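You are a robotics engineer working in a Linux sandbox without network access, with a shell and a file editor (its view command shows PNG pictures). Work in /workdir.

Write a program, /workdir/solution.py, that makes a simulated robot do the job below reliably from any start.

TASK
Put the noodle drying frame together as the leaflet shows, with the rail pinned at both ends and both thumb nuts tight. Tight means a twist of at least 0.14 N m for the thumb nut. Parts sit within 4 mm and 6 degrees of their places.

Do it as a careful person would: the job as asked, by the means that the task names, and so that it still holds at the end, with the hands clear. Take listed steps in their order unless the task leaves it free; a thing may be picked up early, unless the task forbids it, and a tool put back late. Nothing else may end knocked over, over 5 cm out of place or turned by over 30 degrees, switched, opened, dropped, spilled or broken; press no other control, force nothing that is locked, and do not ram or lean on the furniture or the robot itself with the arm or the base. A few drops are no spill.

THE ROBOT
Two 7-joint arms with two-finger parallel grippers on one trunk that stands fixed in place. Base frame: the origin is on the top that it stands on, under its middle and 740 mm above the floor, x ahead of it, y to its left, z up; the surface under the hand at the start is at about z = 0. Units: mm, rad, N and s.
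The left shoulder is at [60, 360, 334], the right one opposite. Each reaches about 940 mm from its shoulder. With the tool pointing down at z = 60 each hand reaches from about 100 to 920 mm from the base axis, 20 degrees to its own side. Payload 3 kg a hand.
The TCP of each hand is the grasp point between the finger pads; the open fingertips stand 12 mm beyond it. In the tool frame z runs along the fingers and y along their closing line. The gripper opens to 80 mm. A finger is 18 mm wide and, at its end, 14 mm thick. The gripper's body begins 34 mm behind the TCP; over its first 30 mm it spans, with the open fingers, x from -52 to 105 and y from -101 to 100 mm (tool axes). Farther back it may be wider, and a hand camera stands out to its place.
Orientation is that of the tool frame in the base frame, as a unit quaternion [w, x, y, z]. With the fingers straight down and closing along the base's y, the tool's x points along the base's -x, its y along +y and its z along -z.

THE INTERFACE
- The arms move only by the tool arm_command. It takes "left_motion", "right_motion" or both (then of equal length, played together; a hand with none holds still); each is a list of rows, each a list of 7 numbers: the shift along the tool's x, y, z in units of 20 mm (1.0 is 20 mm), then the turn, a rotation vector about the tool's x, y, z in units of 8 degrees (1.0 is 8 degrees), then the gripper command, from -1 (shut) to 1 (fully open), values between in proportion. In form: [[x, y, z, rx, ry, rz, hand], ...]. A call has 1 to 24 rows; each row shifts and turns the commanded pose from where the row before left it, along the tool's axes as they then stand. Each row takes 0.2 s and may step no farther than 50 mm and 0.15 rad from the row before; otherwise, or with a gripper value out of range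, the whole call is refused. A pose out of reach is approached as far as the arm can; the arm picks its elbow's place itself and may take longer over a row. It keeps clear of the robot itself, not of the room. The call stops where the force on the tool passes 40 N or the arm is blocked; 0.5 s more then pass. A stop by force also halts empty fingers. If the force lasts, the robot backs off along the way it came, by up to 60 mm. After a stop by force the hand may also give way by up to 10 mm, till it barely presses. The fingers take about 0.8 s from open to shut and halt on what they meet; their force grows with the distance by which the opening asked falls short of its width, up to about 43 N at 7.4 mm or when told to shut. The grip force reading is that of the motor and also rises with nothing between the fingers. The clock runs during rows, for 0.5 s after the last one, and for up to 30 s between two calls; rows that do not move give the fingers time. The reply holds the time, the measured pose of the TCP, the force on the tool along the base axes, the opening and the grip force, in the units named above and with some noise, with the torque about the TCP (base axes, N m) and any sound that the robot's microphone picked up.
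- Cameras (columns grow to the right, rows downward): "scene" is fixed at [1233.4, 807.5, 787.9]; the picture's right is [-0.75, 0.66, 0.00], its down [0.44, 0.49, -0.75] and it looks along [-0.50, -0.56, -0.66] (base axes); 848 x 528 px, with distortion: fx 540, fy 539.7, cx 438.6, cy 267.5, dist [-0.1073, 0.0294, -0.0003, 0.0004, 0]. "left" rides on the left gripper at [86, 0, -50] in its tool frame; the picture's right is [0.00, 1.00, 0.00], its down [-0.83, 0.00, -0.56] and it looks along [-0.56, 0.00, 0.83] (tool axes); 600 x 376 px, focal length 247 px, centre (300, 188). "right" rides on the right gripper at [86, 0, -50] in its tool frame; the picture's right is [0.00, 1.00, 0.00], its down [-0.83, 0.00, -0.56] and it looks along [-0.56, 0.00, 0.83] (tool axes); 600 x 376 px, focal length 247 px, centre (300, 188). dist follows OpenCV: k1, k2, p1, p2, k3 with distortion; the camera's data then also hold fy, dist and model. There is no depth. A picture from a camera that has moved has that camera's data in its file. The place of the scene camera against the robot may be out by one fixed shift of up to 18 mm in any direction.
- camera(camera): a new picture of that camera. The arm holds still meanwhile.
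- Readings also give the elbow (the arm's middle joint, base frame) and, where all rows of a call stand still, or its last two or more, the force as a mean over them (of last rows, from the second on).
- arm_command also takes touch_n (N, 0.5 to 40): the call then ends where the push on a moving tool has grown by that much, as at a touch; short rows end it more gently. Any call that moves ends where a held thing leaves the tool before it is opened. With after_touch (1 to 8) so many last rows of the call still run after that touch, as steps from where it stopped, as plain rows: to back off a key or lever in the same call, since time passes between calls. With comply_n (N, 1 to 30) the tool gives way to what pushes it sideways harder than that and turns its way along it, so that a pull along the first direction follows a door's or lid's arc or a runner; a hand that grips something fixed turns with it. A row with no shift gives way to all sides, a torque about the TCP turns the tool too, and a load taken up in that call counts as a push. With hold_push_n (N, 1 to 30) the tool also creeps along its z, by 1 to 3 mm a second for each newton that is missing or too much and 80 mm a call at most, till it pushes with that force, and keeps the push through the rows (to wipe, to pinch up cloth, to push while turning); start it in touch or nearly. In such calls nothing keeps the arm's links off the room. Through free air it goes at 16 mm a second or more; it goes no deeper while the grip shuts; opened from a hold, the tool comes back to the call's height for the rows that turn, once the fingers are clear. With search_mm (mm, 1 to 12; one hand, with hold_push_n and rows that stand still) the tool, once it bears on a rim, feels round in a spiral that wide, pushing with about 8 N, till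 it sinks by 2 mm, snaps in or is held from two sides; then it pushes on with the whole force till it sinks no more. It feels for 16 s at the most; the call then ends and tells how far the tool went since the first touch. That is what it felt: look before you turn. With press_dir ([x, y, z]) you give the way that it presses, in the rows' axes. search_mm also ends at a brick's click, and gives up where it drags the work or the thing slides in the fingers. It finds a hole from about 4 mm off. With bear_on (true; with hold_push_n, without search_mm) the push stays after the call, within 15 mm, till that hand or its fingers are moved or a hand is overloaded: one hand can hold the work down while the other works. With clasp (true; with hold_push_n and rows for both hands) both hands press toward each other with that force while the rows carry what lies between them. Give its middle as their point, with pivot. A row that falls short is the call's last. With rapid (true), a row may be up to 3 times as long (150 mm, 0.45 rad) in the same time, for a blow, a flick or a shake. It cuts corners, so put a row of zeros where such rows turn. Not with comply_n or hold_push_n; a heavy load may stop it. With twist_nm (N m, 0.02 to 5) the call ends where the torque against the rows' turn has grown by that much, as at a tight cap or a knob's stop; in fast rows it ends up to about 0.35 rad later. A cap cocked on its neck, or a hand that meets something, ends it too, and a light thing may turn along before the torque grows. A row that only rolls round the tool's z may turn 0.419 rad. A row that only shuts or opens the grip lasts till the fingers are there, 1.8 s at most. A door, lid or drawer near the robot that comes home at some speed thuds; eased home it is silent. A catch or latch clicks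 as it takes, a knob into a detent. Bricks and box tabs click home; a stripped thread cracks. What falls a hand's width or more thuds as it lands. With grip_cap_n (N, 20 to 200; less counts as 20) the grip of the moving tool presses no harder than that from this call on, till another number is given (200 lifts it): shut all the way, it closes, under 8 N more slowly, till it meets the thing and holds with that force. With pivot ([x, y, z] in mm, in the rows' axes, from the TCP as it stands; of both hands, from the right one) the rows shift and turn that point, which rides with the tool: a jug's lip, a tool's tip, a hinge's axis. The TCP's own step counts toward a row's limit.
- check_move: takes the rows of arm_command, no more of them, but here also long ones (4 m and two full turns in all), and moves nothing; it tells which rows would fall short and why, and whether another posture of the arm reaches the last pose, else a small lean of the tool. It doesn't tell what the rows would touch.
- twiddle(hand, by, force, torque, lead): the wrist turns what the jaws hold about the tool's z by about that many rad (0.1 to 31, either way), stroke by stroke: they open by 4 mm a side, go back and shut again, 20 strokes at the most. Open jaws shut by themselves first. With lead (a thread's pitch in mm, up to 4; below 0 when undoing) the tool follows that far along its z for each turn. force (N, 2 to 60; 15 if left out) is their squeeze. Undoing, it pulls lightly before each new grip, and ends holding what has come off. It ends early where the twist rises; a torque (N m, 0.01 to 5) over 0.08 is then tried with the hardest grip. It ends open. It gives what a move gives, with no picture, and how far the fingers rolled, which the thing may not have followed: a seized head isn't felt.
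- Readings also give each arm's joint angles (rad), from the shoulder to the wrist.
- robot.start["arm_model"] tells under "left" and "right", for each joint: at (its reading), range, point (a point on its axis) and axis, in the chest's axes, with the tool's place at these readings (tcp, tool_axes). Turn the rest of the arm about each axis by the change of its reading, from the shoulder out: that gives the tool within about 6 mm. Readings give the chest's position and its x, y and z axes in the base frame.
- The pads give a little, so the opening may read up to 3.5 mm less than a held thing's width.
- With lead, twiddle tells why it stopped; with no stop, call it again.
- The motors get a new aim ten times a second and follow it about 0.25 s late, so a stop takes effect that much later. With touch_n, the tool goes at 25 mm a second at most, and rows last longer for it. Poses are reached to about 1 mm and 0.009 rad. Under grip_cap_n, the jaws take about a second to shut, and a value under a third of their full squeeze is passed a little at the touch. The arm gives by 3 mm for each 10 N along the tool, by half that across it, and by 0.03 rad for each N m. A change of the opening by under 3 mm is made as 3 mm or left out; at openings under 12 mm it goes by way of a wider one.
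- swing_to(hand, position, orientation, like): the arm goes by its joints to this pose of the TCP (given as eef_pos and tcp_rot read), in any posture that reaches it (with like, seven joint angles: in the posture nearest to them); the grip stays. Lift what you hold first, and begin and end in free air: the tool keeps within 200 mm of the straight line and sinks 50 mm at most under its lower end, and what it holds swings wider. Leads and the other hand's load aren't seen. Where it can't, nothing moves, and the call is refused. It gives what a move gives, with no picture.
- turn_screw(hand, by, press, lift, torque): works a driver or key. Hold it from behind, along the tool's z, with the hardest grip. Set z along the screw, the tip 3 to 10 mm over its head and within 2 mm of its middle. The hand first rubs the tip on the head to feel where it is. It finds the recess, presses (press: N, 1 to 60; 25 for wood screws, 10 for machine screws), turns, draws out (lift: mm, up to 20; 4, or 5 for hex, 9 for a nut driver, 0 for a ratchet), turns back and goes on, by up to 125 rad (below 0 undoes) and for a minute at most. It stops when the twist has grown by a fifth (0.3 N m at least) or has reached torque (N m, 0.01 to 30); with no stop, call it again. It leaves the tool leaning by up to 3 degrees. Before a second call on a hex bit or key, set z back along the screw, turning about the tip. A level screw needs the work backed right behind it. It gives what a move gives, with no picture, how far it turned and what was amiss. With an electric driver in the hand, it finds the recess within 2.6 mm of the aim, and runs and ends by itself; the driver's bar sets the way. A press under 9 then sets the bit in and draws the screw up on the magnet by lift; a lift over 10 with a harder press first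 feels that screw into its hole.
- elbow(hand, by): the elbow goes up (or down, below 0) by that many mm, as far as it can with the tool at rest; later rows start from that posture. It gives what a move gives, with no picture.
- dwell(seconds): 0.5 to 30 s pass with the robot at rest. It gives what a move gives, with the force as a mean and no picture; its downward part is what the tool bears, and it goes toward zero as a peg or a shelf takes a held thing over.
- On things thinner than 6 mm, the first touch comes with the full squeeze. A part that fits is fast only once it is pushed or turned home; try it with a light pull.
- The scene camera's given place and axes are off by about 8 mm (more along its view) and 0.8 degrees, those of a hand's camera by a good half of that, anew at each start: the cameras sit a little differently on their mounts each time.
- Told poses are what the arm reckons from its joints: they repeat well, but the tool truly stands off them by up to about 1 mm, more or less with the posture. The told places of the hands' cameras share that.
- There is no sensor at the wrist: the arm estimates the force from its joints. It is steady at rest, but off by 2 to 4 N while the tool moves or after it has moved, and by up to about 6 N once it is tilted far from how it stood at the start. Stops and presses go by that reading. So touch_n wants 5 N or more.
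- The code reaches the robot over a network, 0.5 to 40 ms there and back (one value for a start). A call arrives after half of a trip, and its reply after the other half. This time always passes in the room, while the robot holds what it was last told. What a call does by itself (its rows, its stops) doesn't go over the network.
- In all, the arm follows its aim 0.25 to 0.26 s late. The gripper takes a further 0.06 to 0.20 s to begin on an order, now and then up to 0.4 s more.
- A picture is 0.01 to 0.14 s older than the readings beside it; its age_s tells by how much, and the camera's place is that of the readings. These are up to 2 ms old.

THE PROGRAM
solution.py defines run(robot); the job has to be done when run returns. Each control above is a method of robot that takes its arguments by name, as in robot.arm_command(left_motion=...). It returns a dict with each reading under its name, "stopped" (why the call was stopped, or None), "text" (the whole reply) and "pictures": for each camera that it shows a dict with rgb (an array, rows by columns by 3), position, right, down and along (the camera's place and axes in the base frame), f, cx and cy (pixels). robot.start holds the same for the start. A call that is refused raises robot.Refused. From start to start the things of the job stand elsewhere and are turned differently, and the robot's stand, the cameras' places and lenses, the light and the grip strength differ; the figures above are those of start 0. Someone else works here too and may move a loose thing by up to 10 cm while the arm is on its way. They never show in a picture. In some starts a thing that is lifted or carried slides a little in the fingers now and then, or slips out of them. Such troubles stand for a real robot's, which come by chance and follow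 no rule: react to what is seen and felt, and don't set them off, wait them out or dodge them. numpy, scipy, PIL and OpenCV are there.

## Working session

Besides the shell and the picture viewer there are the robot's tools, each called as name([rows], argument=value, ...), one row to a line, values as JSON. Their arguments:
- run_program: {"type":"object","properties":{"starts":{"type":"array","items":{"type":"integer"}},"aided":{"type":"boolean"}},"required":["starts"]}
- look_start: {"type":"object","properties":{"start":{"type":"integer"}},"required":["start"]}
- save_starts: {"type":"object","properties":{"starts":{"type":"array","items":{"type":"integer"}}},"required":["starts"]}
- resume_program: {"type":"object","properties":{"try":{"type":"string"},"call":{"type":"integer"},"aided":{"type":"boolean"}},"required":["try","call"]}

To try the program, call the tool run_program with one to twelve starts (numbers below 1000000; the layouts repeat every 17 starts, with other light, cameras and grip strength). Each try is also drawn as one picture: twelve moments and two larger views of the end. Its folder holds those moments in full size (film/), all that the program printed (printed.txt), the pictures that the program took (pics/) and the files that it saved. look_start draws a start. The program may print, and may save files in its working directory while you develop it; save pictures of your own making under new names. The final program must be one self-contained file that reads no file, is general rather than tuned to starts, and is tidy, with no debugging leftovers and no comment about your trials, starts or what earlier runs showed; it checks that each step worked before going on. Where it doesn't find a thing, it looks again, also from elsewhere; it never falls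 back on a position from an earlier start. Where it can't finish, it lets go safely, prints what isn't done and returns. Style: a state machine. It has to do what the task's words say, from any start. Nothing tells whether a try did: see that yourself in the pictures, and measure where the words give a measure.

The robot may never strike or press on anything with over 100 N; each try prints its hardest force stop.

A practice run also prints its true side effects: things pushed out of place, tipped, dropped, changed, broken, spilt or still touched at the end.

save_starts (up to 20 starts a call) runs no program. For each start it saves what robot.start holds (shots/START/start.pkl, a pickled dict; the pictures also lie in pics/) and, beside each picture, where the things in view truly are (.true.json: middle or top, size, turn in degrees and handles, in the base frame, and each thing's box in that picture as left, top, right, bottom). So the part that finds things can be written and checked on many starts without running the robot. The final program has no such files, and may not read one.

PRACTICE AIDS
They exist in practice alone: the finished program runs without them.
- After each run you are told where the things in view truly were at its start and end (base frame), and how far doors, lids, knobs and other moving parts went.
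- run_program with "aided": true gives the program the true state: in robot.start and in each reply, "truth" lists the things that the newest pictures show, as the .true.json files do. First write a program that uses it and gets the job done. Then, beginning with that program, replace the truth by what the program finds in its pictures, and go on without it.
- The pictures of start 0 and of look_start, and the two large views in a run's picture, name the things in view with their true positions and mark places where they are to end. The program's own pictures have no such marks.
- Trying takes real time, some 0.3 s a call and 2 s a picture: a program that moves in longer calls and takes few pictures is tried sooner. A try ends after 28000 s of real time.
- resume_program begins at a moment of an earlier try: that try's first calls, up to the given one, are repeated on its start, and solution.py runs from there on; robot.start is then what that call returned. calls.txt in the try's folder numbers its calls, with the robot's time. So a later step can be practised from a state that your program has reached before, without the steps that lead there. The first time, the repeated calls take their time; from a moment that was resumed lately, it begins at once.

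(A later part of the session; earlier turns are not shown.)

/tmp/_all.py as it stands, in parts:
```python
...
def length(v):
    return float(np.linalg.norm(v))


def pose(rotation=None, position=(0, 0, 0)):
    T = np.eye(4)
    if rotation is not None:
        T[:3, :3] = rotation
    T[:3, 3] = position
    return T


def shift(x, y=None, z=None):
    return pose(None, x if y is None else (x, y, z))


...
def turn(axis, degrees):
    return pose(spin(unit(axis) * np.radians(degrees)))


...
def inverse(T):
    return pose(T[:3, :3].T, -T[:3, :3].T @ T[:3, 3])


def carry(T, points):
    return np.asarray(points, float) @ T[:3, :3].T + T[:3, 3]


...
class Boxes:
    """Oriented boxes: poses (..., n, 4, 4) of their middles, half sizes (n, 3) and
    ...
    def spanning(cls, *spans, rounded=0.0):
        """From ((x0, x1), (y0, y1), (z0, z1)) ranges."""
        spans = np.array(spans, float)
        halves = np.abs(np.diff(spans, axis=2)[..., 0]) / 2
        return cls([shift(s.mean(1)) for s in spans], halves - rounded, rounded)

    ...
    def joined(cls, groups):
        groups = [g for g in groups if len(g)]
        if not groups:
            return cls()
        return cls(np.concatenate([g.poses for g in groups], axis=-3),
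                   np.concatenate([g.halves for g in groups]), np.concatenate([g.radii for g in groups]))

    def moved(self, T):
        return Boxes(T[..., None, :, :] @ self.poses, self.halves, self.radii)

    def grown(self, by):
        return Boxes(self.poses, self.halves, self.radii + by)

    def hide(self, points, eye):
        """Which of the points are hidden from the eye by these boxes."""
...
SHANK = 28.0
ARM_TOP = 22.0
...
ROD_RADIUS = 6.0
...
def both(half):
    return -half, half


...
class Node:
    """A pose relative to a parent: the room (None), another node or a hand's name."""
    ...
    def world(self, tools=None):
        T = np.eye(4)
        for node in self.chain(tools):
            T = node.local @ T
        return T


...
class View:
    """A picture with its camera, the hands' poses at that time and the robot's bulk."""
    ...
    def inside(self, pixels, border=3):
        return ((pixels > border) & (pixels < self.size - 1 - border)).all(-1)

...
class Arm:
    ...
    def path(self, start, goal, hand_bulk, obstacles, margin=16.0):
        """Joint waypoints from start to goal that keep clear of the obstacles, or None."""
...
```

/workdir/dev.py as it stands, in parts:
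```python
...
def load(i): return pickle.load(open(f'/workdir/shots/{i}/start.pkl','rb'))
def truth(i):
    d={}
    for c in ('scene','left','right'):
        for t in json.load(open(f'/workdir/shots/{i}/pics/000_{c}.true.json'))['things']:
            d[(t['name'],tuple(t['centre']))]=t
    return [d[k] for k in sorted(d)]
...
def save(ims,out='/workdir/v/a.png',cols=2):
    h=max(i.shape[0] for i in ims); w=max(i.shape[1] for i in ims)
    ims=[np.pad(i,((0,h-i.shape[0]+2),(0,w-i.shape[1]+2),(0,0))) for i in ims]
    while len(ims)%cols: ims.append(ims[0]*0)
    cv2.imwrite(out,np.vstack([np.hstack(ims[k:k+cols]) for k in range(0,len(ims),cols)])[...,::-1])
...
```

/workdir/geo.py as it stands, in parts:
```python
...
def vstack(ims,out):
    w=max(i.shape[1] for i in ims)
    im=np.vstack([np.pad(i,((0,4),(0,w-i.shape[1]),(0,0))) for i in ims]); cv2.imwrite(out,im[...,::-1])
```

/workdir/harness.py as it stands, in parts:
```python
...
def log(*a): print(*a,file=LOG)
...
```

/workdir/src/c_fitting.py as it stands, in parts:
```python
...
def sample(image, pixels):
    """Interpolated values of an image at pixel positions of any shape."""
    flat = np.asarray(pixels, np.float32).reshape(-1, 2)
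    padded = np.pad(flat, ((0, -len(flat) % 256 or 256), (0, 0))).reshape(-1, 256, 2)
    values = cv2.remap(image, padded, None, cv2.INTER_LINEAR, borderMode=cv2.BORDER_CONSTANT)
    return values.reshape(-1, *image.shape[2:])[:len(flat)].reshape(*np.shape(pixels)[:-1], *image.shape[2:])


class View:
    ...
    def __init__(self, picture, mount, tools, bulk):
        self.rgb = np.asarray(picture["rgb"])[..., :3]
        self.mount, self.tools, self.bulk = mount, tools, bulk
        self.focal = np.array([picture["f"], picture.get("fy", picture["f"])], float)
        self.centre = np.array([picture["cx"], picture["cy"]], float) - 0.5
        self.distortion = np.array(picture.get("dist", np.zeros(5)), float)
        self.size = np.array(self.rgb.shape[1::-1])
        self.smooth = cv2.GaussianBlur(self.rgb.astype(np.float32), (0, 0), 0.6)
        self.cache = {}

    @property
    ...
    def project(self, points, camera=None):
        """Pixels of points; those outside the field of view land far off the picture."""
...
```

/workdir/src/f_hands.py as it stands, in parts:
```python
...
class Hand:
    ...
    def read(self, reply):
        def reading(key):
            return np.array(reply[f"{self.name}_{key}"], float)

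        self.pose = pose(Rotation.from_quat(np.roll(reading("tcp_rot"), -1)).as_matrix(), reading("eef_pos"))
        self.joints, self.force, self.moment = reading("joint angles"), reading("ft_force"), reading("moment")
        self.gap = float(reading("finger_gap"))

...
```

run_program(starts=[0,2,4,5,9,15], aided=true)

```text
start 0: the program ran to its end; ended at 33 s after 26 calls; force stops 0; side effects: none; picture: runs/007_start0/film.png
truly, at the start (base frame, mm): frame plank middle [641.0, 121.0, 14.0], turned 84.0 degrees; frame upright middle [718.0, 329.0, 8.0], turned 1.0 degrees; notched arm middle [669.0, 643.0, 11.0], turned 90.0 degrees; locking pin middle [787.0, 139.0, 9.0], turned -140.0 degrees; frame upright middle [710.0, 417.0, 8.0], turned 14.0 degrees; notched arm middle [657.0, 548.0, 11.0], turned 70.0 degrees; locking pin middle [833.0, 271.0, 24.0], turned -141.0 degrees; frame rail middle [750.0, 127.0, 10.0], turned 87.0 degrees; drying rod middle [611.0, -346.0, 16.0], turned 167.0 degrees; drying rod middle [620.0, -307.0, 16.0], turned 167.0 degrees; drying rod middle [631.0, -264.0, 16.0], turned 167.0 degrees; drying rod middle [640.0, -223.0, 16.0], turned 167.0 degrees; drying rod middle [650.0, -182.0, 16.0], turned 167.0 degrees; drying rod middle [659.0, -141.0, 16.0], turned 167.0 degrees; thumb nut middle [870.0, 23.0, 8.0], turned 16.0 degrees; thumb nut middle [838.0, 87.0, 8.0], turned 0.0 degrees
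truly, at the end (base frame, mm): frame plank middle [641.0, 121.0, 14.0], turned 84.0 degrees; frame upright middle [718.0, 329.0, 8.0], turned 1.0 degrees; notched arm middle [669.0, 643.0, 11.0], turned 90.0 degrees; locking pin middle [787.0, 139.0, 9.0], turned -140.0 degrees; frame upright middle [710.0, 417.0, 8.0], turned 14.0 degrees; notched arm middle [657.0, 548.0, 11.0], turned 70.0 degrees; locking pin middle [833.0, 271.0, 24.0], turned -141.0 degrees; frame rail middle [750.0, 127.0, 10.0], turned 87.0 degrees; drying rod middle [611.0, -346.0, 16.0], turned 167.0 degrees; drying rod middle [620.0, -307.0, 16.0], turned 167.0 degrees; drying rod middle [631.0, -264.0, 16.0], turned 167.0 degrees; drying rod middle [640.0, -223.0, 16.0], turned 167.0 degrees; drying rod middle [650.0, -182.0, 16.0], turned 167.0 degrees; drying rod middle [659.0, -141.0, 16.0], turned 167.0 degrees; thumb nut middle [870.0, 23.0, 8.0], turned 16.0 degrees; thumb nut middle [838.0, 87.0, 8.0], turned 0.0 degrees
done 26 33.2

start 2: the program ran to its end; ended at 31 s after 26 calls; force stops 0; side effects: none; picture: runs/007_start2/film.png
truly, at the start (base frame, mm): frame plank middle [645.0, 156.0, 14.0], turned 82.0 degrees; frame upright middle [691.0, 377.0, 8.0], turned 0.0 degrees; notched arm middle [739.0, 521.0, 11.0], turned -87.0 degrees; locking pin middle [817.0, 202.0, 26.0], turned 90.0 degrees; frame upright middle [690.0, 448.0, 8.0], turned 3.0 degrees; notched arm middle [617.0, 631.0, 11.0], turned 87.0 degrees; locking pin middle [850.0, 311.0, 24.0], turned 171.0 degrees; frame rail middle [762.0, 149.0, 10.0], turned 87.0 degrees; drying rod middle [691.0, -308.0, 16.0], turned 175.0 degrees; drying rod middle [694.0,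 -268.0, 16.0], turned 175.0 degrees; drying rod middle [699.0, -224.0, 16.0], turned 175.0 degrees; drying rod middle [703.0, -183.0, 16.0], turned 175.0 degrees; drying rod middle [707.0, -141.0, 16.0], turned 175.0 degrees; drying rod middle [711.0, -99.0, 16.0], turned 175.0 degrees; thumb nut middle [747.0, -43.0, 8.0], turned -110.0 degrees; thumb nut middle [833.0, 67.0, 8.0], turned -143.0 degrees
truly, at the end (base frame, mm): frame plank middle [645.0, 156.0, 14.0], turned 82.0 degrees; frame upright middle [691.0, 377.0, 8.0], turned 0.0 degrees; notched arm middle [739.0, 521.0, 11.0], turned -87.0 degrees; locking pin middle [817.0, 202.0, 26.0], turned 90.0 degrees; frame upright middle [690.0, 448.0, 8.0], turned 3.0 degrees; notched arm middle [617.0, 631.0, 11.0], turned 87.0 degrees; locking pin middle [850.0, 311.0, 24.0], turned 171.0 degrees; frame rail middle [762.0, 149.0, 10.0], turned 87.0 degrees; drying rod middle [691.0, -308.0, 16.0], turned 175.0 degrees; drying rod middle [694.0, -268.0, 16.0], turned 175.0 degrees; drying rod middle [699.0, -224.0, 16.0], turned 175.0 degrees; drying rod middle [703.0, -183.0, 16.0], turned 175.0 degrees; drying rod middle [707.0, -141.0, 16.0], turned 175.0 degrees; drying rod middle [711.0, -99.0, 16.0], turned 175.0 degrees; thumb nut middle [747.0, -43.0, 8.0], turned -110.0 degrees; thumb nut middle [833.0, 67.0, 8.0], turned -143.0 degrees
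done 26 30.5

start 4: the program ran to its end; ended at 33 s after 25 calls; force stops 0; side effects: none; picture: runs/007_start4/film.png
truly, at the start (base frame, mm): frame plank middle [385.0, -127.0, 14.0], turned -84.0 degrees; frame upright middle [439.0, 116.0, 8.0], turned 13.0 degrees; notched arm middle [420.0, 272.0, 11.0], turned 90.0 degrees; locking pin middle [519.0, 45.0, 24.0], turned -21.0 degrees; frame upright middle [447.0, 207.0, 8.0], turned 6.0 degrees; notched arm middle [288.0, 415.0, 11.0], turned 105.0 degrees; locking pin middle [598.0, 114.0, 24.0], turned -104.0 degrees; frame rail middle [502.0, -160.0, 10.0], turned 90.0 degrees; drying rod middle [425.0, -568.0, 16.0], turned -179.0 degrees; drying rod middle [424.0, -529.0, 16.0], turned -179.0 degrees; drying rod middle [423.0, -485.0, 16.0], turned -179.0 degrees; drying rod middle [422.0, -443.0, 16.0], turned -179.0 degrees; drying rod middle [421.0, -401.0, 16.0], turned -179.0 degrees; drying rod middle [420.0, -359.0, 16.0], turned -179.0 degrees; thumb nut middle [583.0, -216.0, 8.0], turned 2.0 degrees; thumb nut middle [584.0, -148.0, 8.0], turned -72.0 degrees
truly, at the end (base frame, mm): frame plank middle [385.0, -127.0, 14.0], turned -84.0 degrees; frame upright middle [439.0, 116.0, 8.0], turned 13.0 degrees; notched arm middle [420.0, 272.0, 11.0], turned 90.0 degrees; locking pin middle [519.0, 45.0, 24.0], turned -21.0 degrees; frame upright middle [447.0, 207.0, 8.0], turned 6.0 degrees; notched arm middle [288.0, 415.0, 11.0], turned 105.0 degrees; locking pin middle [598.0, 114.0, 24.0], turned -104.0 degrees; frame rail middle [502.0, -160.0, 10.0], turned 90.0 degrees; drying rod middle [425.0, -568.0, 16.0], turned -179.0 degrees; drying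 rod middle [424.0, -529.0, 16.0], turned -179.0 degrees; drying rod middle [423.0, -485.0, 16.0], turned -179.0 degrees; drying rod middle [422.0, -443.0, 16.0], turned -179.0 degrees; drying rod middle [421.0, -401.0, 16.0], turned -179.0 degrees; drying rod middle [420.0, -359.0, 16.0], turned -179.0 degrees; thumb nut middle [583.0, -216.0, 8.0], turned 2.0 degrees; thumb nut middle [584.0, -148.0, 8.0], turned -72.0 degrees
done 25 32.6

start 5: the program ran to its end; ended at 35 s after 29 calls; force stops 0; side effects: none; picture: runs/007_start5/film.png
truly, at the start (base frame, mm): frame plank middle [591.0, 135.0, 14.0], turned 104.0 degrees; frame upright middle [687.0, 360.0, 8.0], turned 9.0 degrees; notched arm middle [843.0, 459.0, 11.0], turned -176.0 degrees; locking pin middle [777.0, 270.0, 24.0], turned 166.0 degrees; frame upright middle [660.0, 474.0, 8.0], turned 0.0 degrees; notched arm middle [631.0, 707.0, 11.0], turned -165.0 degrees; locking pin middle [879.0, 316.0, 24.0], turned -168.0 degrees; frame rail middle [726.0, 143.0, 10.0], turned 87.0 degrees; drying rod middle [646.0, -307.0, 16.0], turned 169.0 degrees; drying rod middle [654.0, -268.0, 16.0], turned 169.0 degrees; drying rod middle [662.0, -225.0, 16.0], turned 169.0 degrees; drying rod middle [671.0, -183.0, 16.0], turned 169.0 degrees; drying rod middle [679.0, -142.0, 16.0], turned 169.0 degrees; drying rod middle [687.0, -101.0, 16.0], turned 169.0 degrees; thumb nut middle [778.0, 138.0, 8.0], turned -87.0 degrees; thumb nut middle [803.0, 59.0, 8.0], turned 100.0 degrees
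truly, at the end (base frame, mm): frame plank middle [591.0, 135.0, 14.0], turned 104.0 degrees; frame upright middle [687.0, 360.0, 8.0], turned 9.0 degrees; notched arm middle [843.0, 459.0, 11.0], turned -176.0 degrees; locking pin middle [777.0, 270.0, 24.0], turned 166.0 degrees; frame upright middle [660.0, 474.0, 8.0], turned 0.0 degrees; notched arm middle [631.0, 707.0, 11.0], turned -165.0 degrees; locking pin middle [879.0, 316.0, 24.0], turned -168.0 degrees; frame rail middle [726.0, 143.0, 10.0], turned 87.0 degrees; drying rod middle [646.0, -307.0, 16.0], turned 169.0 degrees; drying rod middle [654.0, -268.0, 16.0], turned 169.0 degrees; drying rod middle [662.0, -225.0, 16.0], turned 169.0 degrees; drying rod middle [671.0, -183.0, 16.0], turned 169.0 degrees; drying rod middle [679.0, -142.0, 16.0], turned 169.0 degrees; drying rod middle [687.0, -101.0, 16.0], turned 169.0 degrees; thumb nut middle [778.0, 138.0, 8.0], turned -87.0 degrees; thumb nut middle [803.0, 59.0, 8.0], turned 100.0 degrees
done 29 35.2

start 9: the program ran to its end; ended at 34 s after 26 calls; force stops 0; side effects: none; picture: runs/007_start9/film.png
truly, at the start (base frame, mm): frame plank middle [660.0, 153.0, 14.0], turned -88.0 degrees; frame upright middle [730.0, 363.0, 8.0], turned 9.0 degrees; notched arm middle [638.0, 688.0, 11.0], turned -97.0 degrees; locking pin middle [829.0, 216.0, 26.0], turned 88.0 degrees; frame upright middle [722.0, 441.0, 8.0], turned 6.0 degrees; notched arm middle [722.0, 567.0, 11.0], turned -82.0 degrees; locking pin middle [793.0, 221.0, 24.0], turned -88.0 degrees; frame rail middle [750.0, 150.0, 10.0], turned 90.0 degrees; drying rod middle [711.0, -301.0, 16.0], turned -172.0 degrees; drying rod middle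 [705.0, -262.0, 16.0], turned -172.0 degrees; drying rod middle [698.0, -218.0, 16.0], turned -172.0 degrees; drying rod middle [692.0, -176.0, 16.0], turned -172.0 degrees; drying rod middle [686.0, -135.0, 16.0], turned -172.0 degrees; drying rod middle [680.0, -93.0, 16.0], turned -172.0 degrees; thumb nut middle [838.0, 78.0, 8.0], turned 150.0 degrees; thumb nut middle [791.0, 160.0, 8.0], turned 80.0 degrees
truly, at the end (base frame, mm): frame plank middle [660.0, 153.0, 14.0], turned -88.0 degrees; frame upright middle [730.0, 363.0, 8.0], turned 9.0 degrees; notched arm middle [638.0, 688.0, 11.0], turned -97.0 degrees; locking pin middle [829.0, 216.0, 26.0], turned 88.0 degrees; frame upright middle [722.0, 441.0, 8.0], turned 6.0 degrees; notched arm middle [722.0, 567.0, 11.0], turned -82.0 degrees; locking pin middle [793.0, 221.0, 24.0], turned -88.0 degrees; frame rail middle [750.0, 150.0, 10.0], turned 90.0 degrees; drying rod middle [711.0, -301.0, 16.0], turned -172.0 degrees; drying rod middle [705.0, -262.0, 16.0], turned -172.0 degrees; drying rod middle [698.0, -218.0, 16.0], turned -172.0 degrees; drying rod middle [692.0, -176.0, 16.0], turned -172.0 degrees; drying rod middle [686.0, -135.0, 16.0], turned -172.0 degrees; drying rod middle [680.0, -93.0, 16.0], turned -172.0 degrees; thumb nut middle [838.0, 78.0, 8.0], turned 150.0 degrees; thumb nut middle [791.0, 160.0, 8.0], turned 80.0 degrees
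done 26 33.8

start 15: the program ran to its end; ended at 37 s after 30 calls; force stops 0; side effects: none; picture: runs/007_start15/film.png
truly, at the start (base frame, mm): frame plank middle [567.0, 77.0, 14.0], turned 83.0 degrees; frame upright middle [690.0, 277.0, 8.0], turned 5.0 degrees; notched arm middle [714.0, 439.0, 11.0], turned 88.0 degrees; locking pin middle [801.0, 123.0, 26.0], turned 63.0 degrees; frame upright middle [742.0, 365.0, 8.0], turned 5.0 degrees; notched arm middle [754.0, 504.0, 11.0], turned 99.0 degrees; locking pin middle [832.0, 279.0, 24.0], turned -2.0 degrees; frame rail middle [724.0, 66.0, 10.0], turned 90.0 degrees; drying rod middle [694.0, -350.0, 16.0], turned 177.0 degrees; drying rod middle [696.0, -310.0, 16.0], turned 177.0 degrees; drying rod middle [698.0, -266.0, 16.0], turned 177.0 degrees; drying rod middle [701.0, -224.0, 16.0], turned 177.0 degrees; drying rod middle [703.0, -182.0, 16.0], turned 177.0 degrees; drying rod middle [706.0, -140.0, 16.0], turned 177.0 degrees; thumb nut middle [827.0, -57.0, 8.0], turned -59.0 degrees; thumb nut middle [773.0, -54.0, 8.0], turned -119.0 degrees
truly, at the end (base frame, mm): frame plank middle [567.0, 77.0, 14.0], turned 83.0 degrees; frame upright middle [690.0, 277.0, 8.0], turned 5.0 degrees; notched arm middle [714.0, 439.0, 11.0], turned 88.0 degrees; locking pin middle [801.0, 123.0, 26.0], turned 63.0 degrees; frame upright middle [742.0, 365.0, 8.0], turned 5.0 degrees; notched arm middle [754.0, 504.0, 11.0], turned 99.0 degrees; locking pin middle [832.0, 279.0, 24.0], turned -2.0 degrees; frame rail middle [724.0, 66.0, 10.0], turned 90.0 degrees; drying rod middle [694.0, -350.0, 16.0], turned 177.0 degrees; drying rod middle [696.0, -310.0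, 16.0], turned 177.0 degrees; drying rod middle [698.0, -266.0, 16.0], turned 177.0 degrees; drying rod middle [701.0, -224.0, 16.0], turned 177.0 degrees; drying rod middle [703.0, -182.0, 16.0], turned 177.0 degrees; drying rod middle [706.0, -140.0, 16.0], turned 177.0 degrees; thumb nut middle [827.0, -57.0, 8.0], turned -59.0 degrees; thumb nut middle [773.0, -54.0, 8.0], turned -119.0 degrees
done 30 36.5
```

```bash
cd /workdir; ls runs; grep -c "no room" runs/*/log.txt
```

```text
002_start1
003_start0
004_start0
005_start0
006_start0
007_start0
007_start15
007_start2
007_start4
007_start5
007_start9
runs/006_start0/log.txt:7
runs/007_start0/log.txt:4
runs/007_start15/log.txt:2
runs/007_start2/log.txt:4
runs/007_start4/log.txt:5
runs/007_start5/log.txt:3
runs/007_start9/log.txt:4
```

```bash
cd /workdir && cat >> dev.py <<'E'
def kept(f,mounts=None):
    d=pickle.load(open(f,'rb')); mounts={} if mounts is None else mounts
    m=mounts.setdefault(d['owner'],Node(d['mount'],d['owner']))
    v=View(dict(rgb=d['rgb'],f=d['focal'][0],fy=d['focal'][1],cx=d['centre'][0]+.5,cy=d['centre'][1]+.5,dist=d['dist']),m,{k:Node(T) for k,T in d['tools'].items()},Boxes(*d['bulk']))
    v.name=os.path.basename(f)[:-4]; v.extra=d; return v
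def fitin(im,w=540):
    return cv2.resize(im,(w,int(w*im.shape[0]/im.shape[1])),interpolation=cv2.INTER_AREA)
E
cat > t7.py <<'E'
from dev import *
d=sys.argv[1]
fs=sorted(glob.glob(d+'/s?.pkl'))+sorted(glob.glob(d+'/c?.pkl'))+[d+'/scene2.pkl']
save([fitin(kept(f).rgb) for f in fs[:9]],cols=3)
E
python3 t7.py runs/007_start9; grep -v "joints allow" runs/007_start9/log.txt | cut -c1-150 | tail -32
```

```text
#6 t=10.2 swing l [620.3, 475.9, 340.3] F[0.4, -1.9, -2.1] gap 80.0 {'dq': 0.035} 
cpu 0.016391849999999986 [-0.09  0.06  0.05  2.03 -0.68  1.13 -1.29]
#7 camera left
#8 camera scene
#9 t=12.6 swing r [620.2, -562.9, 340.7] F[-1.9, 1.9, 0.7] gap 80.0 {'dq': 0.006} 
cpu 0.017415509999999967 [-0.63  0.31  0.13  1.66  0.48  1.49  0.96]
#10 camera right
#11 t=14.5 swing r [619.9, -212.8, 340.2] F[-0.4, 2.6, -0.6] gap 80.0 {'dq': 0.031} 
cpu 0.015420489999999953 [0.09 0.07 0.01 2.03 0.68 1.09 1.33]
#12 camera right
no room for the right hand
no room for the right hand
#13 t=16.1 swing r [607.7, 115.5, 177.8] F[-1.4, 0.4, 1.2] gap 80.0 {'dq': 0.026} 
[0.49 0.59 0.23 1.78 0.5  0.43 1.18]
#14 camera right
no room for the right hand
#15 t=18.1 swing r [668.1, -399.5, 302.0] F[1.1, 0.3, 0.2] gap 80.0 {'dq': 0.02} 
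#16 t=20.0 swing r [328.8, -720.5, 380.2] F[-0.9, 0.6, -0.1] gap 80.0 {'dq': 0.004} 
#17 t=23.3 swing l [611.1, 339.8, 135.9] F[1.5, -0.3, -1.1] gap 80.0 {'dq': 0.005} 
#18 t=25.7 swing l [607.8, 189.2, 177.7] F[-0.1, 2.2, 1.0] gap 80.0 {'dq': 0.049} 
[-1.02  0.74  1.22  2.27 -0.42  0.46  1.34]
#19 camera left
no room for the left hand
#20 t=27.4 swing l [589.5, 143.5, 131.1] F[0.3, 0.3, -0.7] gap 80.0 {'dq': 0.045} 
#21 t=28.9 swing l [606.5, 115.6, 176.8] F[0.2, -1.1, -2.6] gap 80.0 {'dq': 0.034} 
[-0.02  0.54  0.65  1.84 -0.85  1.25  0.1 ]
#22 camera left
#23 t=31.2 swing l [677.7, 221.7, 174.0] F[1.2, 1.9, -0.5] gap 80.0 {'dq': 0.004} 
[-0.02  0.7   0.16  1.46  0.31  1.43 -0.12]
#24 camera left
#25 t=33.8 swing l [329.5, 720.1, 380.4] F[0.8, -0.1, -0.7] gap 80.0 {'dq': 0.005} 
#26 camera scene
```

View /workdir/v/a.png

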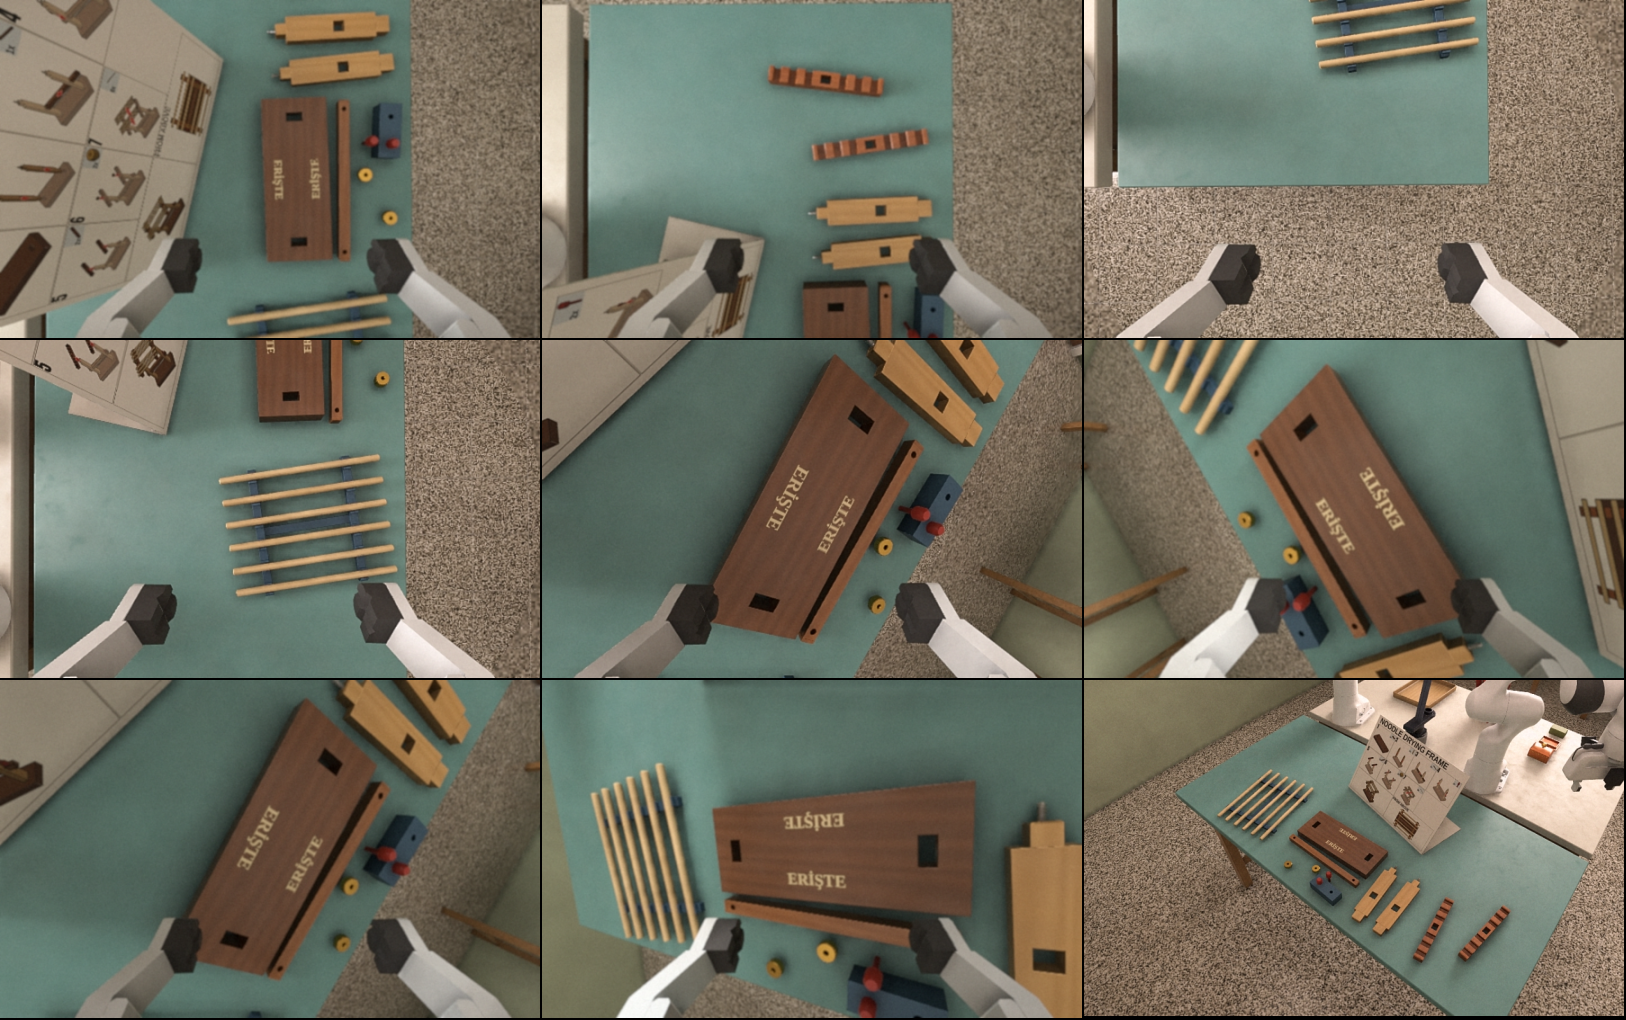

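```bash
cd /workdir && cat > src/d_finding.py <<'E'
# ----------------------------------------------------------------------------
# Finding things in pictures
# ----------------------------------------------------------------------------

# Ranges of log(red / green), log(blue / green) and log(green), each less the table's
COLOURS = {
    "table": ((-0.2, 0.17), (-0.13, 0.12), (-1.3, 1.0)),
    "brown": ((0.47, 0.98), (-0.62, -0.08), (-1.7, 0.1)),
    "pale": ((0.26, 0.68), (-0.56, -0.12), (-0.5, 1.0)),
    "red": ((0.82, 3.0), (-0.36, 0.3), (-2.5, 0.0)),
    "brass": ((0.3, 0.9), (-2.0, -0.5), (-1.5, 1.0)),
    "blue": ((-0.4, 0.3), (0.15, 1.0), (-2.2, 0.0)),
    "paper": ((0.17, 0.47), (-0.26, 0.0), (-0.5, 1.2)),
}

# How each kind of thing can rest, the usual ways first
RESTS = {
    "plank": [pose()],
    "upright": [shift(0, 0, 8) @ turn(Y, 90) @ shift(0, 0, -85), shift(0, 0, 23) @ turn(X, 90) @ shift(0, 0, -85)],
    "rail": [shift(0, 0, 10), shift(0, 0, 10) @ turn(X, 90)],
    "arm": [pose(), shift(0, 0, 14) @ turn(Y, 90) @ shift(0, 0, -11), shift(0, 0, ARM_TOP) @ turn(Y, 180)],
    "pin": [shift(0, 0, SHANK + 1), shift(0, 0, 9) @ turn(Y, 90), shift(0, 0, 20) @ turn(Y, 180)],
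    "nut": [pose(), shift(0, 0, 12.4) @ turn(Y, 90) @ shift(0, 0, -8)],
    "rod": [shift(0, 0, 16), shift(0, 0, ROD_RADIUS)],
    "block": [pose()],
    "leaflet": [pose()],
}
FLAT = (8, 8, 0.3, 0.1, 0.1, 4)       # leeway of a thing that lies on the table


def colour_logs(view):
    red, green, blue = np.log(view.smooth + 4).transpose(2, 0, 1)
    return np.dstack([red - green, blue - green, green])


def table_colour(view):
    """The commonest blue-green colour in a view."""
    logs = colour_logs(view)[::3, ::3].reshape(-1, 3)
    logs = logs[(logs[:, 0] < -0.05) & (logs[:, 0] < logs[:, 1] + 0.1) & (np.abs(logs[:, 1]) < 0.35)]
    return np.median(logs, axis=0) if len(logs) > 2000 else None


def colour_map(view, colour):
    """How well each pixel fits a colour, from 0 to 1."""
    if colour not in view.cache:
        logs = colour_logs(view) - view.table_colour
        low, high = np.array(COLOURS[colour]).T
        depth = np.minimum(logs - low, high - logs) / (0.08, 0.08, 0.3)
        view.cache[colour] = np.clip(depth.min(2) + 0.5, 0, 1).astype(np.float32)
    return view.cache[colour]


def corners(boxes):
    signs = np.array(list(itertools.product(both(1), repeat=3)))
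    return np.array([carry(T, signs * (half + radius))
                     for T, half, radius in zip(boxes.poses, boxes.halves, boxes.radii)]).reshape(-1, 8, 3)


def silhouette(view, boxes):
    """The pixels that boxes cover."""
    mask, camera = np.zeros(view.rgb.shape[:2], np.uint8), view.camera
    for box in corners(boxes):
        depth = carry(inverse(camera), box)[:, 2]
        if depth.max() > 10:
            front, back = box[depth > 10], box[depth <= 10]
            a, b = depth[depth > 10, None], depth[None, depth <= 10]
            cut = front[:, None] + ((a - 10) / (a - b))[..., None] * (back[None] - front[:, None])
            pixels = view.project(np.vstack([front, cut.reshape(-1, 3)]), camera)
            cv2.fillConvexPoly(mask, cv2.convexHull(np.round(pixels).astype(np.int32)), 1)
    return mask


def ground(region, cell, height=0.0):
    """A grid of points over ((x0, x1), (y0, y1)), indexed by y and x."""
    x, y = np.meshgrid(*[np.arange(low, high, cell) for low, high in region])
    return np.dstack([x, y, np.full_like(x, height)])


def guesses(view, shape, rest, region, known, count):
    """Poses within a region at which a patch of the thing's colour has its outline."""
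    box = corners(shape.hull.moved(rest))
    if shape.kind == "pin" and abs(rest[2, 2]) > 0.5:
        box = box[1:]
    if shape.kind == "leaflet":
        box = corners(Boxes.spanning(((-40, 0), both(210), (0, 0))))
    low, high = box.min((0, 1)), box.max((0, 1))
    size = (high - low)[:2].max()
    cell = 2.0 if size < 100 else 3.0
    reach = int((np.abs([low[:2], high[:2]]).max() * 1.15 + 30) / cell)
    points = ground([(a - reach * cell, b + reach * cell) for a, b in region], cell, (low[2] + high[2]) / 2)
    pixels = view.project(points)
    hidden = silhouette(view, Boxes.joined([view.bulk] + [p.shape.hull.moved(p.world(view.tools)) for p in known]))
    seen = sample(1 - hidden.astype(np.float32), pixels)
    patch = sample(colour_map(view, shape.colour), pixels) * seen
    sight = view.camera[:3, 3] - points[patch > 0.5].mean(0) if (patch > 0.5).any() else Z
    smear = min(length(sight[:2]) / max(sight[2], 1), 1.5) * (high[2] - low[2]) / 2
    round_about = size < 30 and abs(rest[2, 2]) > 0.5
    best, yaws = None, None
    for yaw in [0] if round_about else np.arange(0, 360 if shape.kind in ("pin", "leaflet") else 180,
                                                 np.clip(1300 / size, 3, 30)):
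        inner = np.zeros((2 * reach + 1,) * 2, np.uint8)
        for b in box:
            outline = carry(turn(Z, yaw), b)[:, :2] / cell + reach
            cv2.fillConvexPoly(inner, cv2.convexHull(np.round(outline * 16).astype(np.int32)), 1, shift=4)
        away = cv2.distanceTransform(1 - inner, cv2.DIST_L2, 3) * cell
        halo = (away > smear + 1) & (away < smear + 10)
        if shape.kind == "leaflet":
            halo &= (ground([both(reach + 0.5)] * 2, 1.0) @ turn(Z, yaw)[:3, 0]) > 0
        template = (inner / inner.sum() - 1.0 * halo / halo.sum()).astype(np.float32)
        score = cv2.matchTemplate(patch, template, cv2.TM_CCORR)
        score = cv2.GaussianBlur(score, (0, 0), 1.0)
        if best is None:
            best, yaws = score, np.zeros(score.shape)
        else:
            yaws[score > best] = yaw
            best = np.maximum(best, score)
    found = []
    spacing = int(max((high - low)[:2].min() / 2, 12) / cell) * 2 + 1
    peaks = np.argwhere((best >= cv2.dilate(best, np.ones((spacing, spacing), np.uint8))) & (best > 0.25))
    for row, column in sorted(peaks.tolist(), key=lambda p: -best[p[0], p[1]])[:count]:
        x, y, _ = points[row + reach, column + reach]
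        found.append((best[row, column], shift(x, y, 0) @ turn(Z, yaws[row, column]) @ rest))
    return found
E
python3 - <<'E'
import re
p='/workdir/src/c_fitting.py'; s=open(p).read()
s=s.replace("        self.cache = {}\n","        self.table_colour = None\n        self.cache = {}\n")
open(p,'w').write(s)
E
cat > t8.py <<'E'
from dev import *
PAL={'table':(0,70,70),'paper':(120,120,120),'brown':(150,60,0),'pale':(255,220,150),'red':(255,0,0),'brass':(255,255,0),'blue':(0,0,255)}
ims=[]
for f in sys.argv[1:]:
    v=kept(f); v.table_colour=table_colour(v); print(f,v.table_colour)
    im=np.zeros(v.rgb.shape,'f4')
    M={c:colour_map(v,c) for c in PAL}
    for c in PAL: im+=M[c][...,None]*np.array(PAL[c])
    im/=np.maximum(sum(M.values()),1)[...,None]
    ims+=[fitin(im.astype('u1'))]
save(ims,cols=3)
E
python3 t8.py runs/007_start{0,2,4,5,9,15}/s0.pkl runs/007_start{0,2,4,5,9,15}/scene2.pkl
```

```text
runs/007_start0/s0.pkl [-0.2  -0.16  4.9 ]
runs/007_start2/s0.pkl [-0.24 -0.14  4.83]
runs/007_start4/s0.pkl [-0.24 -0.07  5.24]
runs/007_start5/s0.pkl [-0.2  -0.11  5.17]
runs/007_start9/s0.pkl [-0.22 -0.09  4.73]
runs/007_start15/s0.pkl [-0.19 -0.1   4.77]
runs/007_start0/scene2.pkl [-0.13 -0.18  4.86]
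runs/007_start2/scene2.pkl [-0.23 -0.12  4.83]
runs/007_start4/scene2.pkl [-0.18 -0.1   4.97]
runs/007_start5/scene2.pkl [-0.2  -0.11  5.06]
runs/007_start9/scene2.pkl [-0.15 -0.1   4.88]
runs/007_start15/scene2.pkl [-0.21 -0.07  4.87]
```

View /workdir/v/a.png

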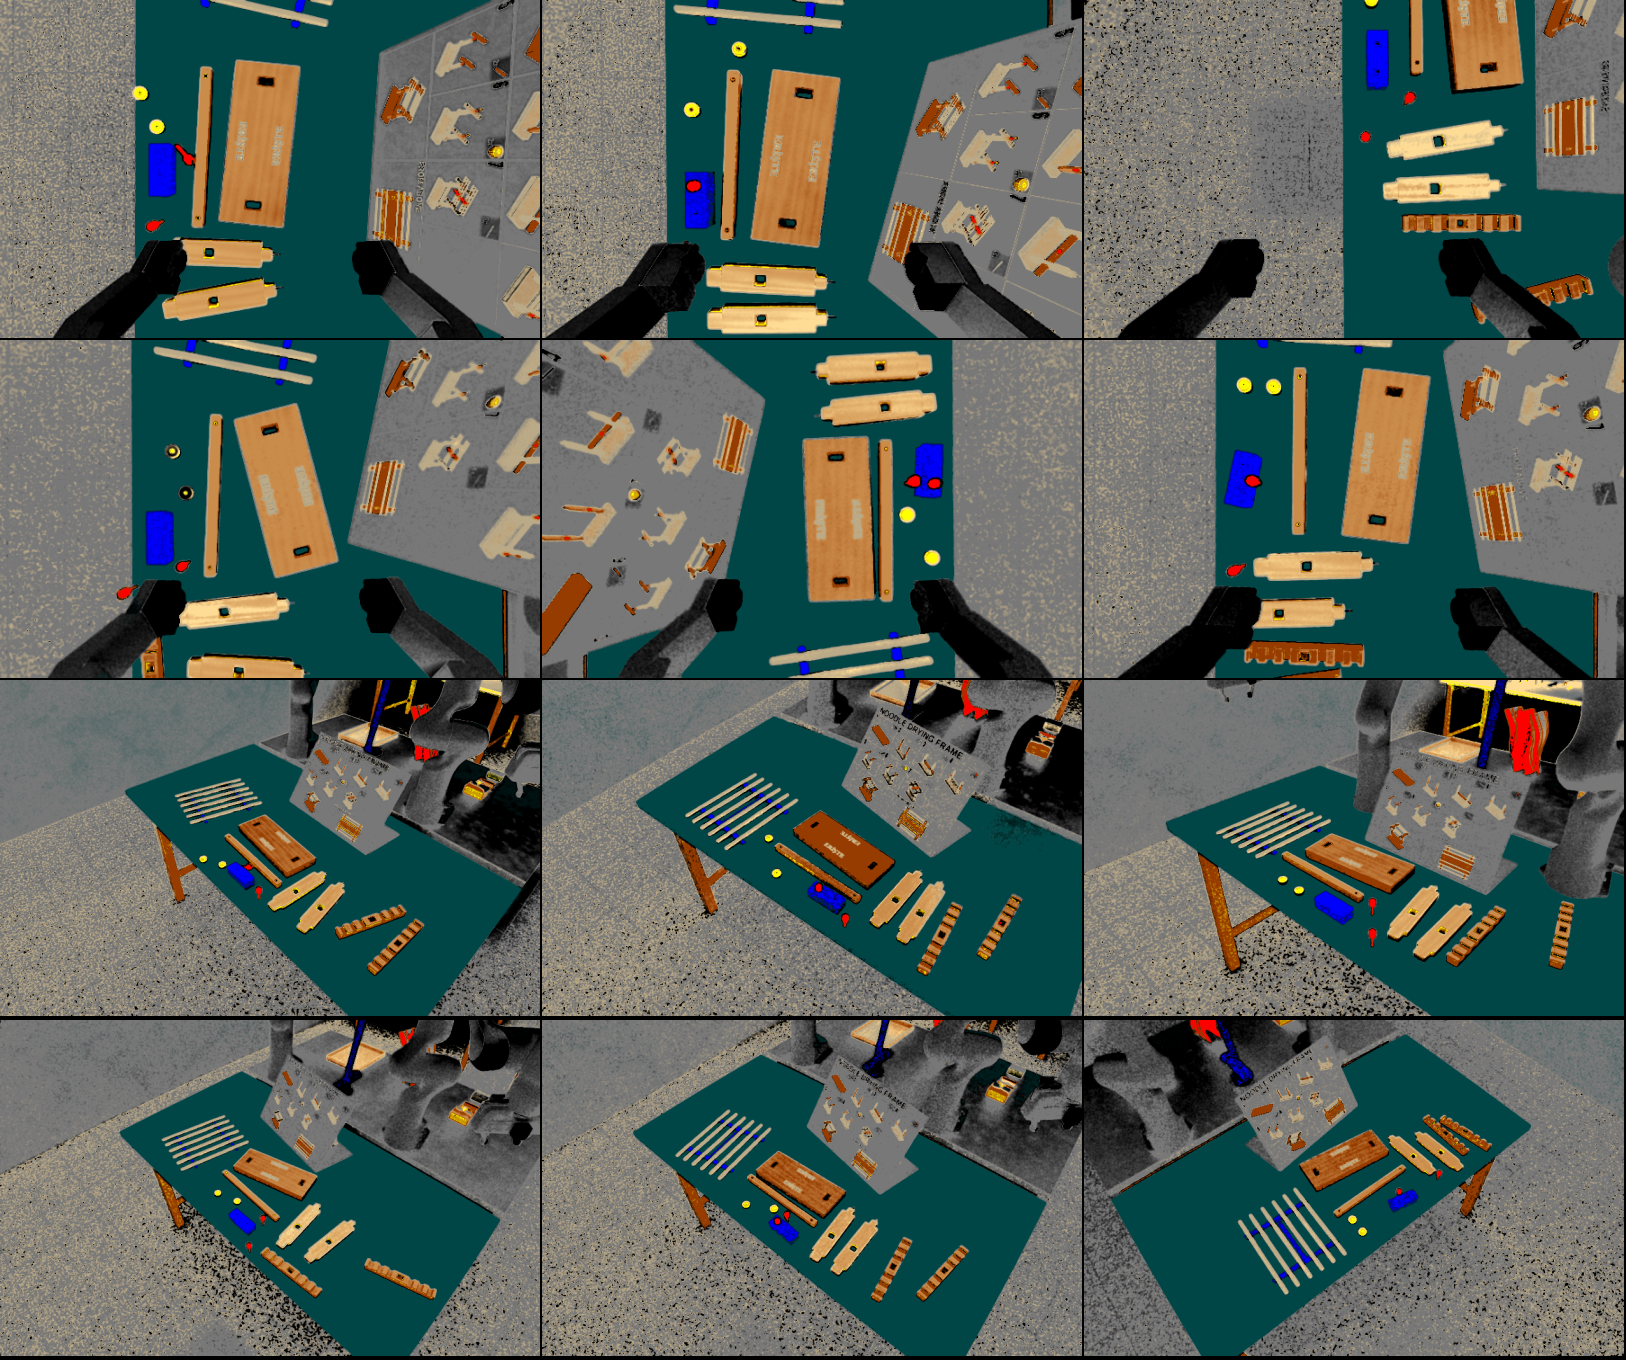

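```bash
cd /workdir && python3 - <<'E'
p='/workdir/src/d_finding.py'; s=open(p).read()
s=s.replace('''    if shape.kind == "leaflet":
        box = corners(Boxes.spanning(((-40, 0), both(210), (0, 0))))
''','').replace('''        if shape.kind == "leaflet":
            halo &= (ground([both(reach + 0.5)] * 2, 1.0) @ turn(Z, yaw)[:3, 0]) > 0
''','').replace('''    for yaw in [0] if round_about else np.arange(0, 360 if shape.kind in ("pin", "leaflet") else 180,
                                                 np.clip(1300 / size, 3, 30)):''','''    for yaw in [0] if round_about else np.arange(0, 360 if shape.kind == "pin" else 180, min(1300 / size, 30)):''')
s=s.replace('''    "leaflet": [pose()],
''','').replace('''    "paper": ((0.17, 0.47), (-0.26, 0.0), (-0.5, 1.2)),
''','')
s+='''

def colour_fit(views, part, others):
    """How well the part's silhouette and the patches of its colour agree, from 0 to 1,
    and over how many pixels."""
    met = total = area = 0.0
    for view in views:
        T = part.world(view.tools)
        inner = silhouette(view, part.shape.solid.moved(T))
        rows, columns = np.nonzero(inner)
        if not len(rows):
            continue
        eye = view.camera[:3, 3]
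        width = max(2, int(6 * view.focal[0] / length(T[:3, 3] - eye)))
        near = cv2.dilate(inner, np.ones((2 * width + 3,) * 2, np.uint8))
        halo = near - cv2.dilate(inner, np.ones((3, 3), np.uint8))
        rest = Boxes.joined([view.bulk] + [o.shape.solid.moved(o.world(view.tools)) for o in others if o is not part])
        alike = [o.shape.solid.grown(1.5).moved(o.world(view.tools)) for o in others if o is not part]
        halo[silhouette(view, Boxes.joined(alike)) > 0] = 0
        pick = np.linspace(0, len(rows) - 1, min(len(rows), 300)).astype(int)
        pixels = np.c_[columns[pick], rows[pick]]
        shown = ~rest.hide(view.surface(pixels, part.shape.solid.grown(1).moved(T)), eye)
        colour = colour_map(view, part.shape.colour)
        met += colour[rows[pick], columns[pick]][shown].sum() * len(rows) / len(pick)
        area += shown.mean() * len(rows)
        total += shown.mean() * len(rows) + colour[halo > 0].sum()
    return met / max(total, 1), area
'''
open(p,'w').write(s)
E
cat > t9.py <<'E'
from dev import *
ims=[]
for st in (0,2,4,5,9,15):
    d=f'runs/007_start{st}'; T=pickle.load(open(d+'/truth.pkl','rb'))
    for f in sorted(glob.glob(d+'/s?.pkl')+glob.glob(d+'/c?.pkl')):
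        v=kept(f); v.table_colour=table_colour(v)
        for t in T:
            if 'nut' in t['name']:
                px=v.project(np.array(t['centre'])+(0,0,8))
                if v.inside(px,20) and st in(5,4,15):
                    c=px.astype(int); crop=v.rgb[c[1]-18:c[1]+18,c[0]-18:c[0]+18]; L=(colour_logs(v)-v.table_colour)[c[1]-18:c[1]+18,c[0]-18:c[0]+18].reshape(-1,3)
                    L=L[(L[:,1]<-.3)]
                    if len(L)>10: print(st,v.name,len(L),np.percentile(L,[15,50,85],axis=0).T.round(2).tolist()); ims.append(cv2.resize(crop,None,fx=3,fy=3))
save(ims[:28],cols=14)
E
python3 t9.py | head -28
```

```text
4 c0 290 [[0.21, 0.46, 0.51], [-0.79, -0.68, -0.5], [-0.65, -0.24, -0.16]]
4 c0 375 [[0.22, 0.46, 0.49], [-0.79, -0.64, -0.5], [-0.71, 0.03, 0.11]]
4 c1 279 [[0.22, 0.44, 0.5], [-0.78, -0.63, -0.47], [-0.59, -0.09, 0.07]]
4 c1 205 [[0.19, 0.4, 0.48], [-0.73, -0.6, -0.41], [-0.62, -0.47, 0.11]]
4 c2 321 [[0.19, 0.44, 0.51], [-0.77, -0.66, -0.48], [-0.62, -0.24, -0.17]]
4 c2 403 [[0.22, 0.45, 0.48], [-0.75, -0.63, -0.49], [-0.64, 0.04, 0.12]]
4 s3 175 [[0.37, 0.46, 0.48], [-0.69, -0.61, -0.42], [-0.17, 0.04, 0.09]]
4 s3 187 [[0.32, 0.36, 0.38], [-0.54, -0.49, -0.37], [0.01, 0.36, 0.41]]
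5 c0 262 [[0.19, 0.44, 0.48], [-0.79, -0.63, -0.46], [-0.64, -0.02, 0.07]]
5 c0 236 [[0.21, 0.43, 0.48], [-0.82, -0.65, -0.49], [-0.65, -0.11, -0.01]]
5 c1 261 [[0.2, 0.44, 0.48], [-0.78, -0.62, -0.48], [-0.64, -0.03, 0.07]]
5 c1 250 [[0.2, 0.43, 0.48], [-0.74, -0.6, -0.43], [-0.71, -0.33, -0.02]]
5 c2 256 [[0.24, 0.43, 0.48], [-0.76, -0.63, -0.46], [-0.65, -0.05, 0.04]]
5 c2 241 [[0.22, 0.41, 0.48], [-0.77, -0.65, -0.44], [-0.61, -0.12, -0.04]]
5 c3 266 [[0.22, 0.44, 0.48], [-0.77, -0.64, -0.44], [-0.65, -0.06, 0.05]]
5 c3 261 [[0.21, 0.43, 0.48], [-0.78, -0.63, -0.46], [-0.66, -0.21, -0.03]]
5 c4 427 [[0.26, 0.46, 0.48], [-0.77, -0.63, -0.47], [-0.74, 0.1, 0.19]]
5 c4 309 [[0.2, 0.45, 0.51], [-0.78, -0.68, -0.46], [-0.64, -0.28, -0.21]]
5 s0 168 [[0.21, 0.21, 0.28], [-0.42, -0.38, -0.35], [-0.02, 0.36, 0.38]]
5 s0 192 [[0.23, 0.25, 0.31], [-0.53, -0.47, -0.38], [-0.22, 0.3, 0.36]]
5 s3 210 [[0.29, 0.34, 0.37], [-0.66, -0.53, -0.41], [-0.58, 0.24, 0.3]]
15 c0 232 [[0.19, 0.42, 0.51], [-0.88, -0.64, -0.48], [-0.64, -0.14, 0.08]]
15 c0 451 [[0.2, 0.43, 0.51], [-0.86, -0.64, -0.47], [-0.71, -0.03, 0.1]]
15 c1 239 [[0.2, 0.41, 0.49], [-0.83, -0.61, -0.44], [-0.69, -0.13, 0.06]]
15 c1 384 [[0.17, 0.4, 0.5], [-0.86, -0.63, -0.44], [-0.74, -0.26, 0.06]]
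15 c3 264 [[0.2, 0.42, 0.49], [-0.86, -0.64, -0.46], [-0.66, -0.01, 0.07]]
15 c3 413 [[0.19, 0.42, 0.49], [-0.88, -0.65, -0.48], [-0.7, -0.14, 0.08]]
15 c4 350 [[0.2, 0.43, 0.49], [-0.81, -0.63, -0.45], [-0.64, -0.0, 0.07]]
```

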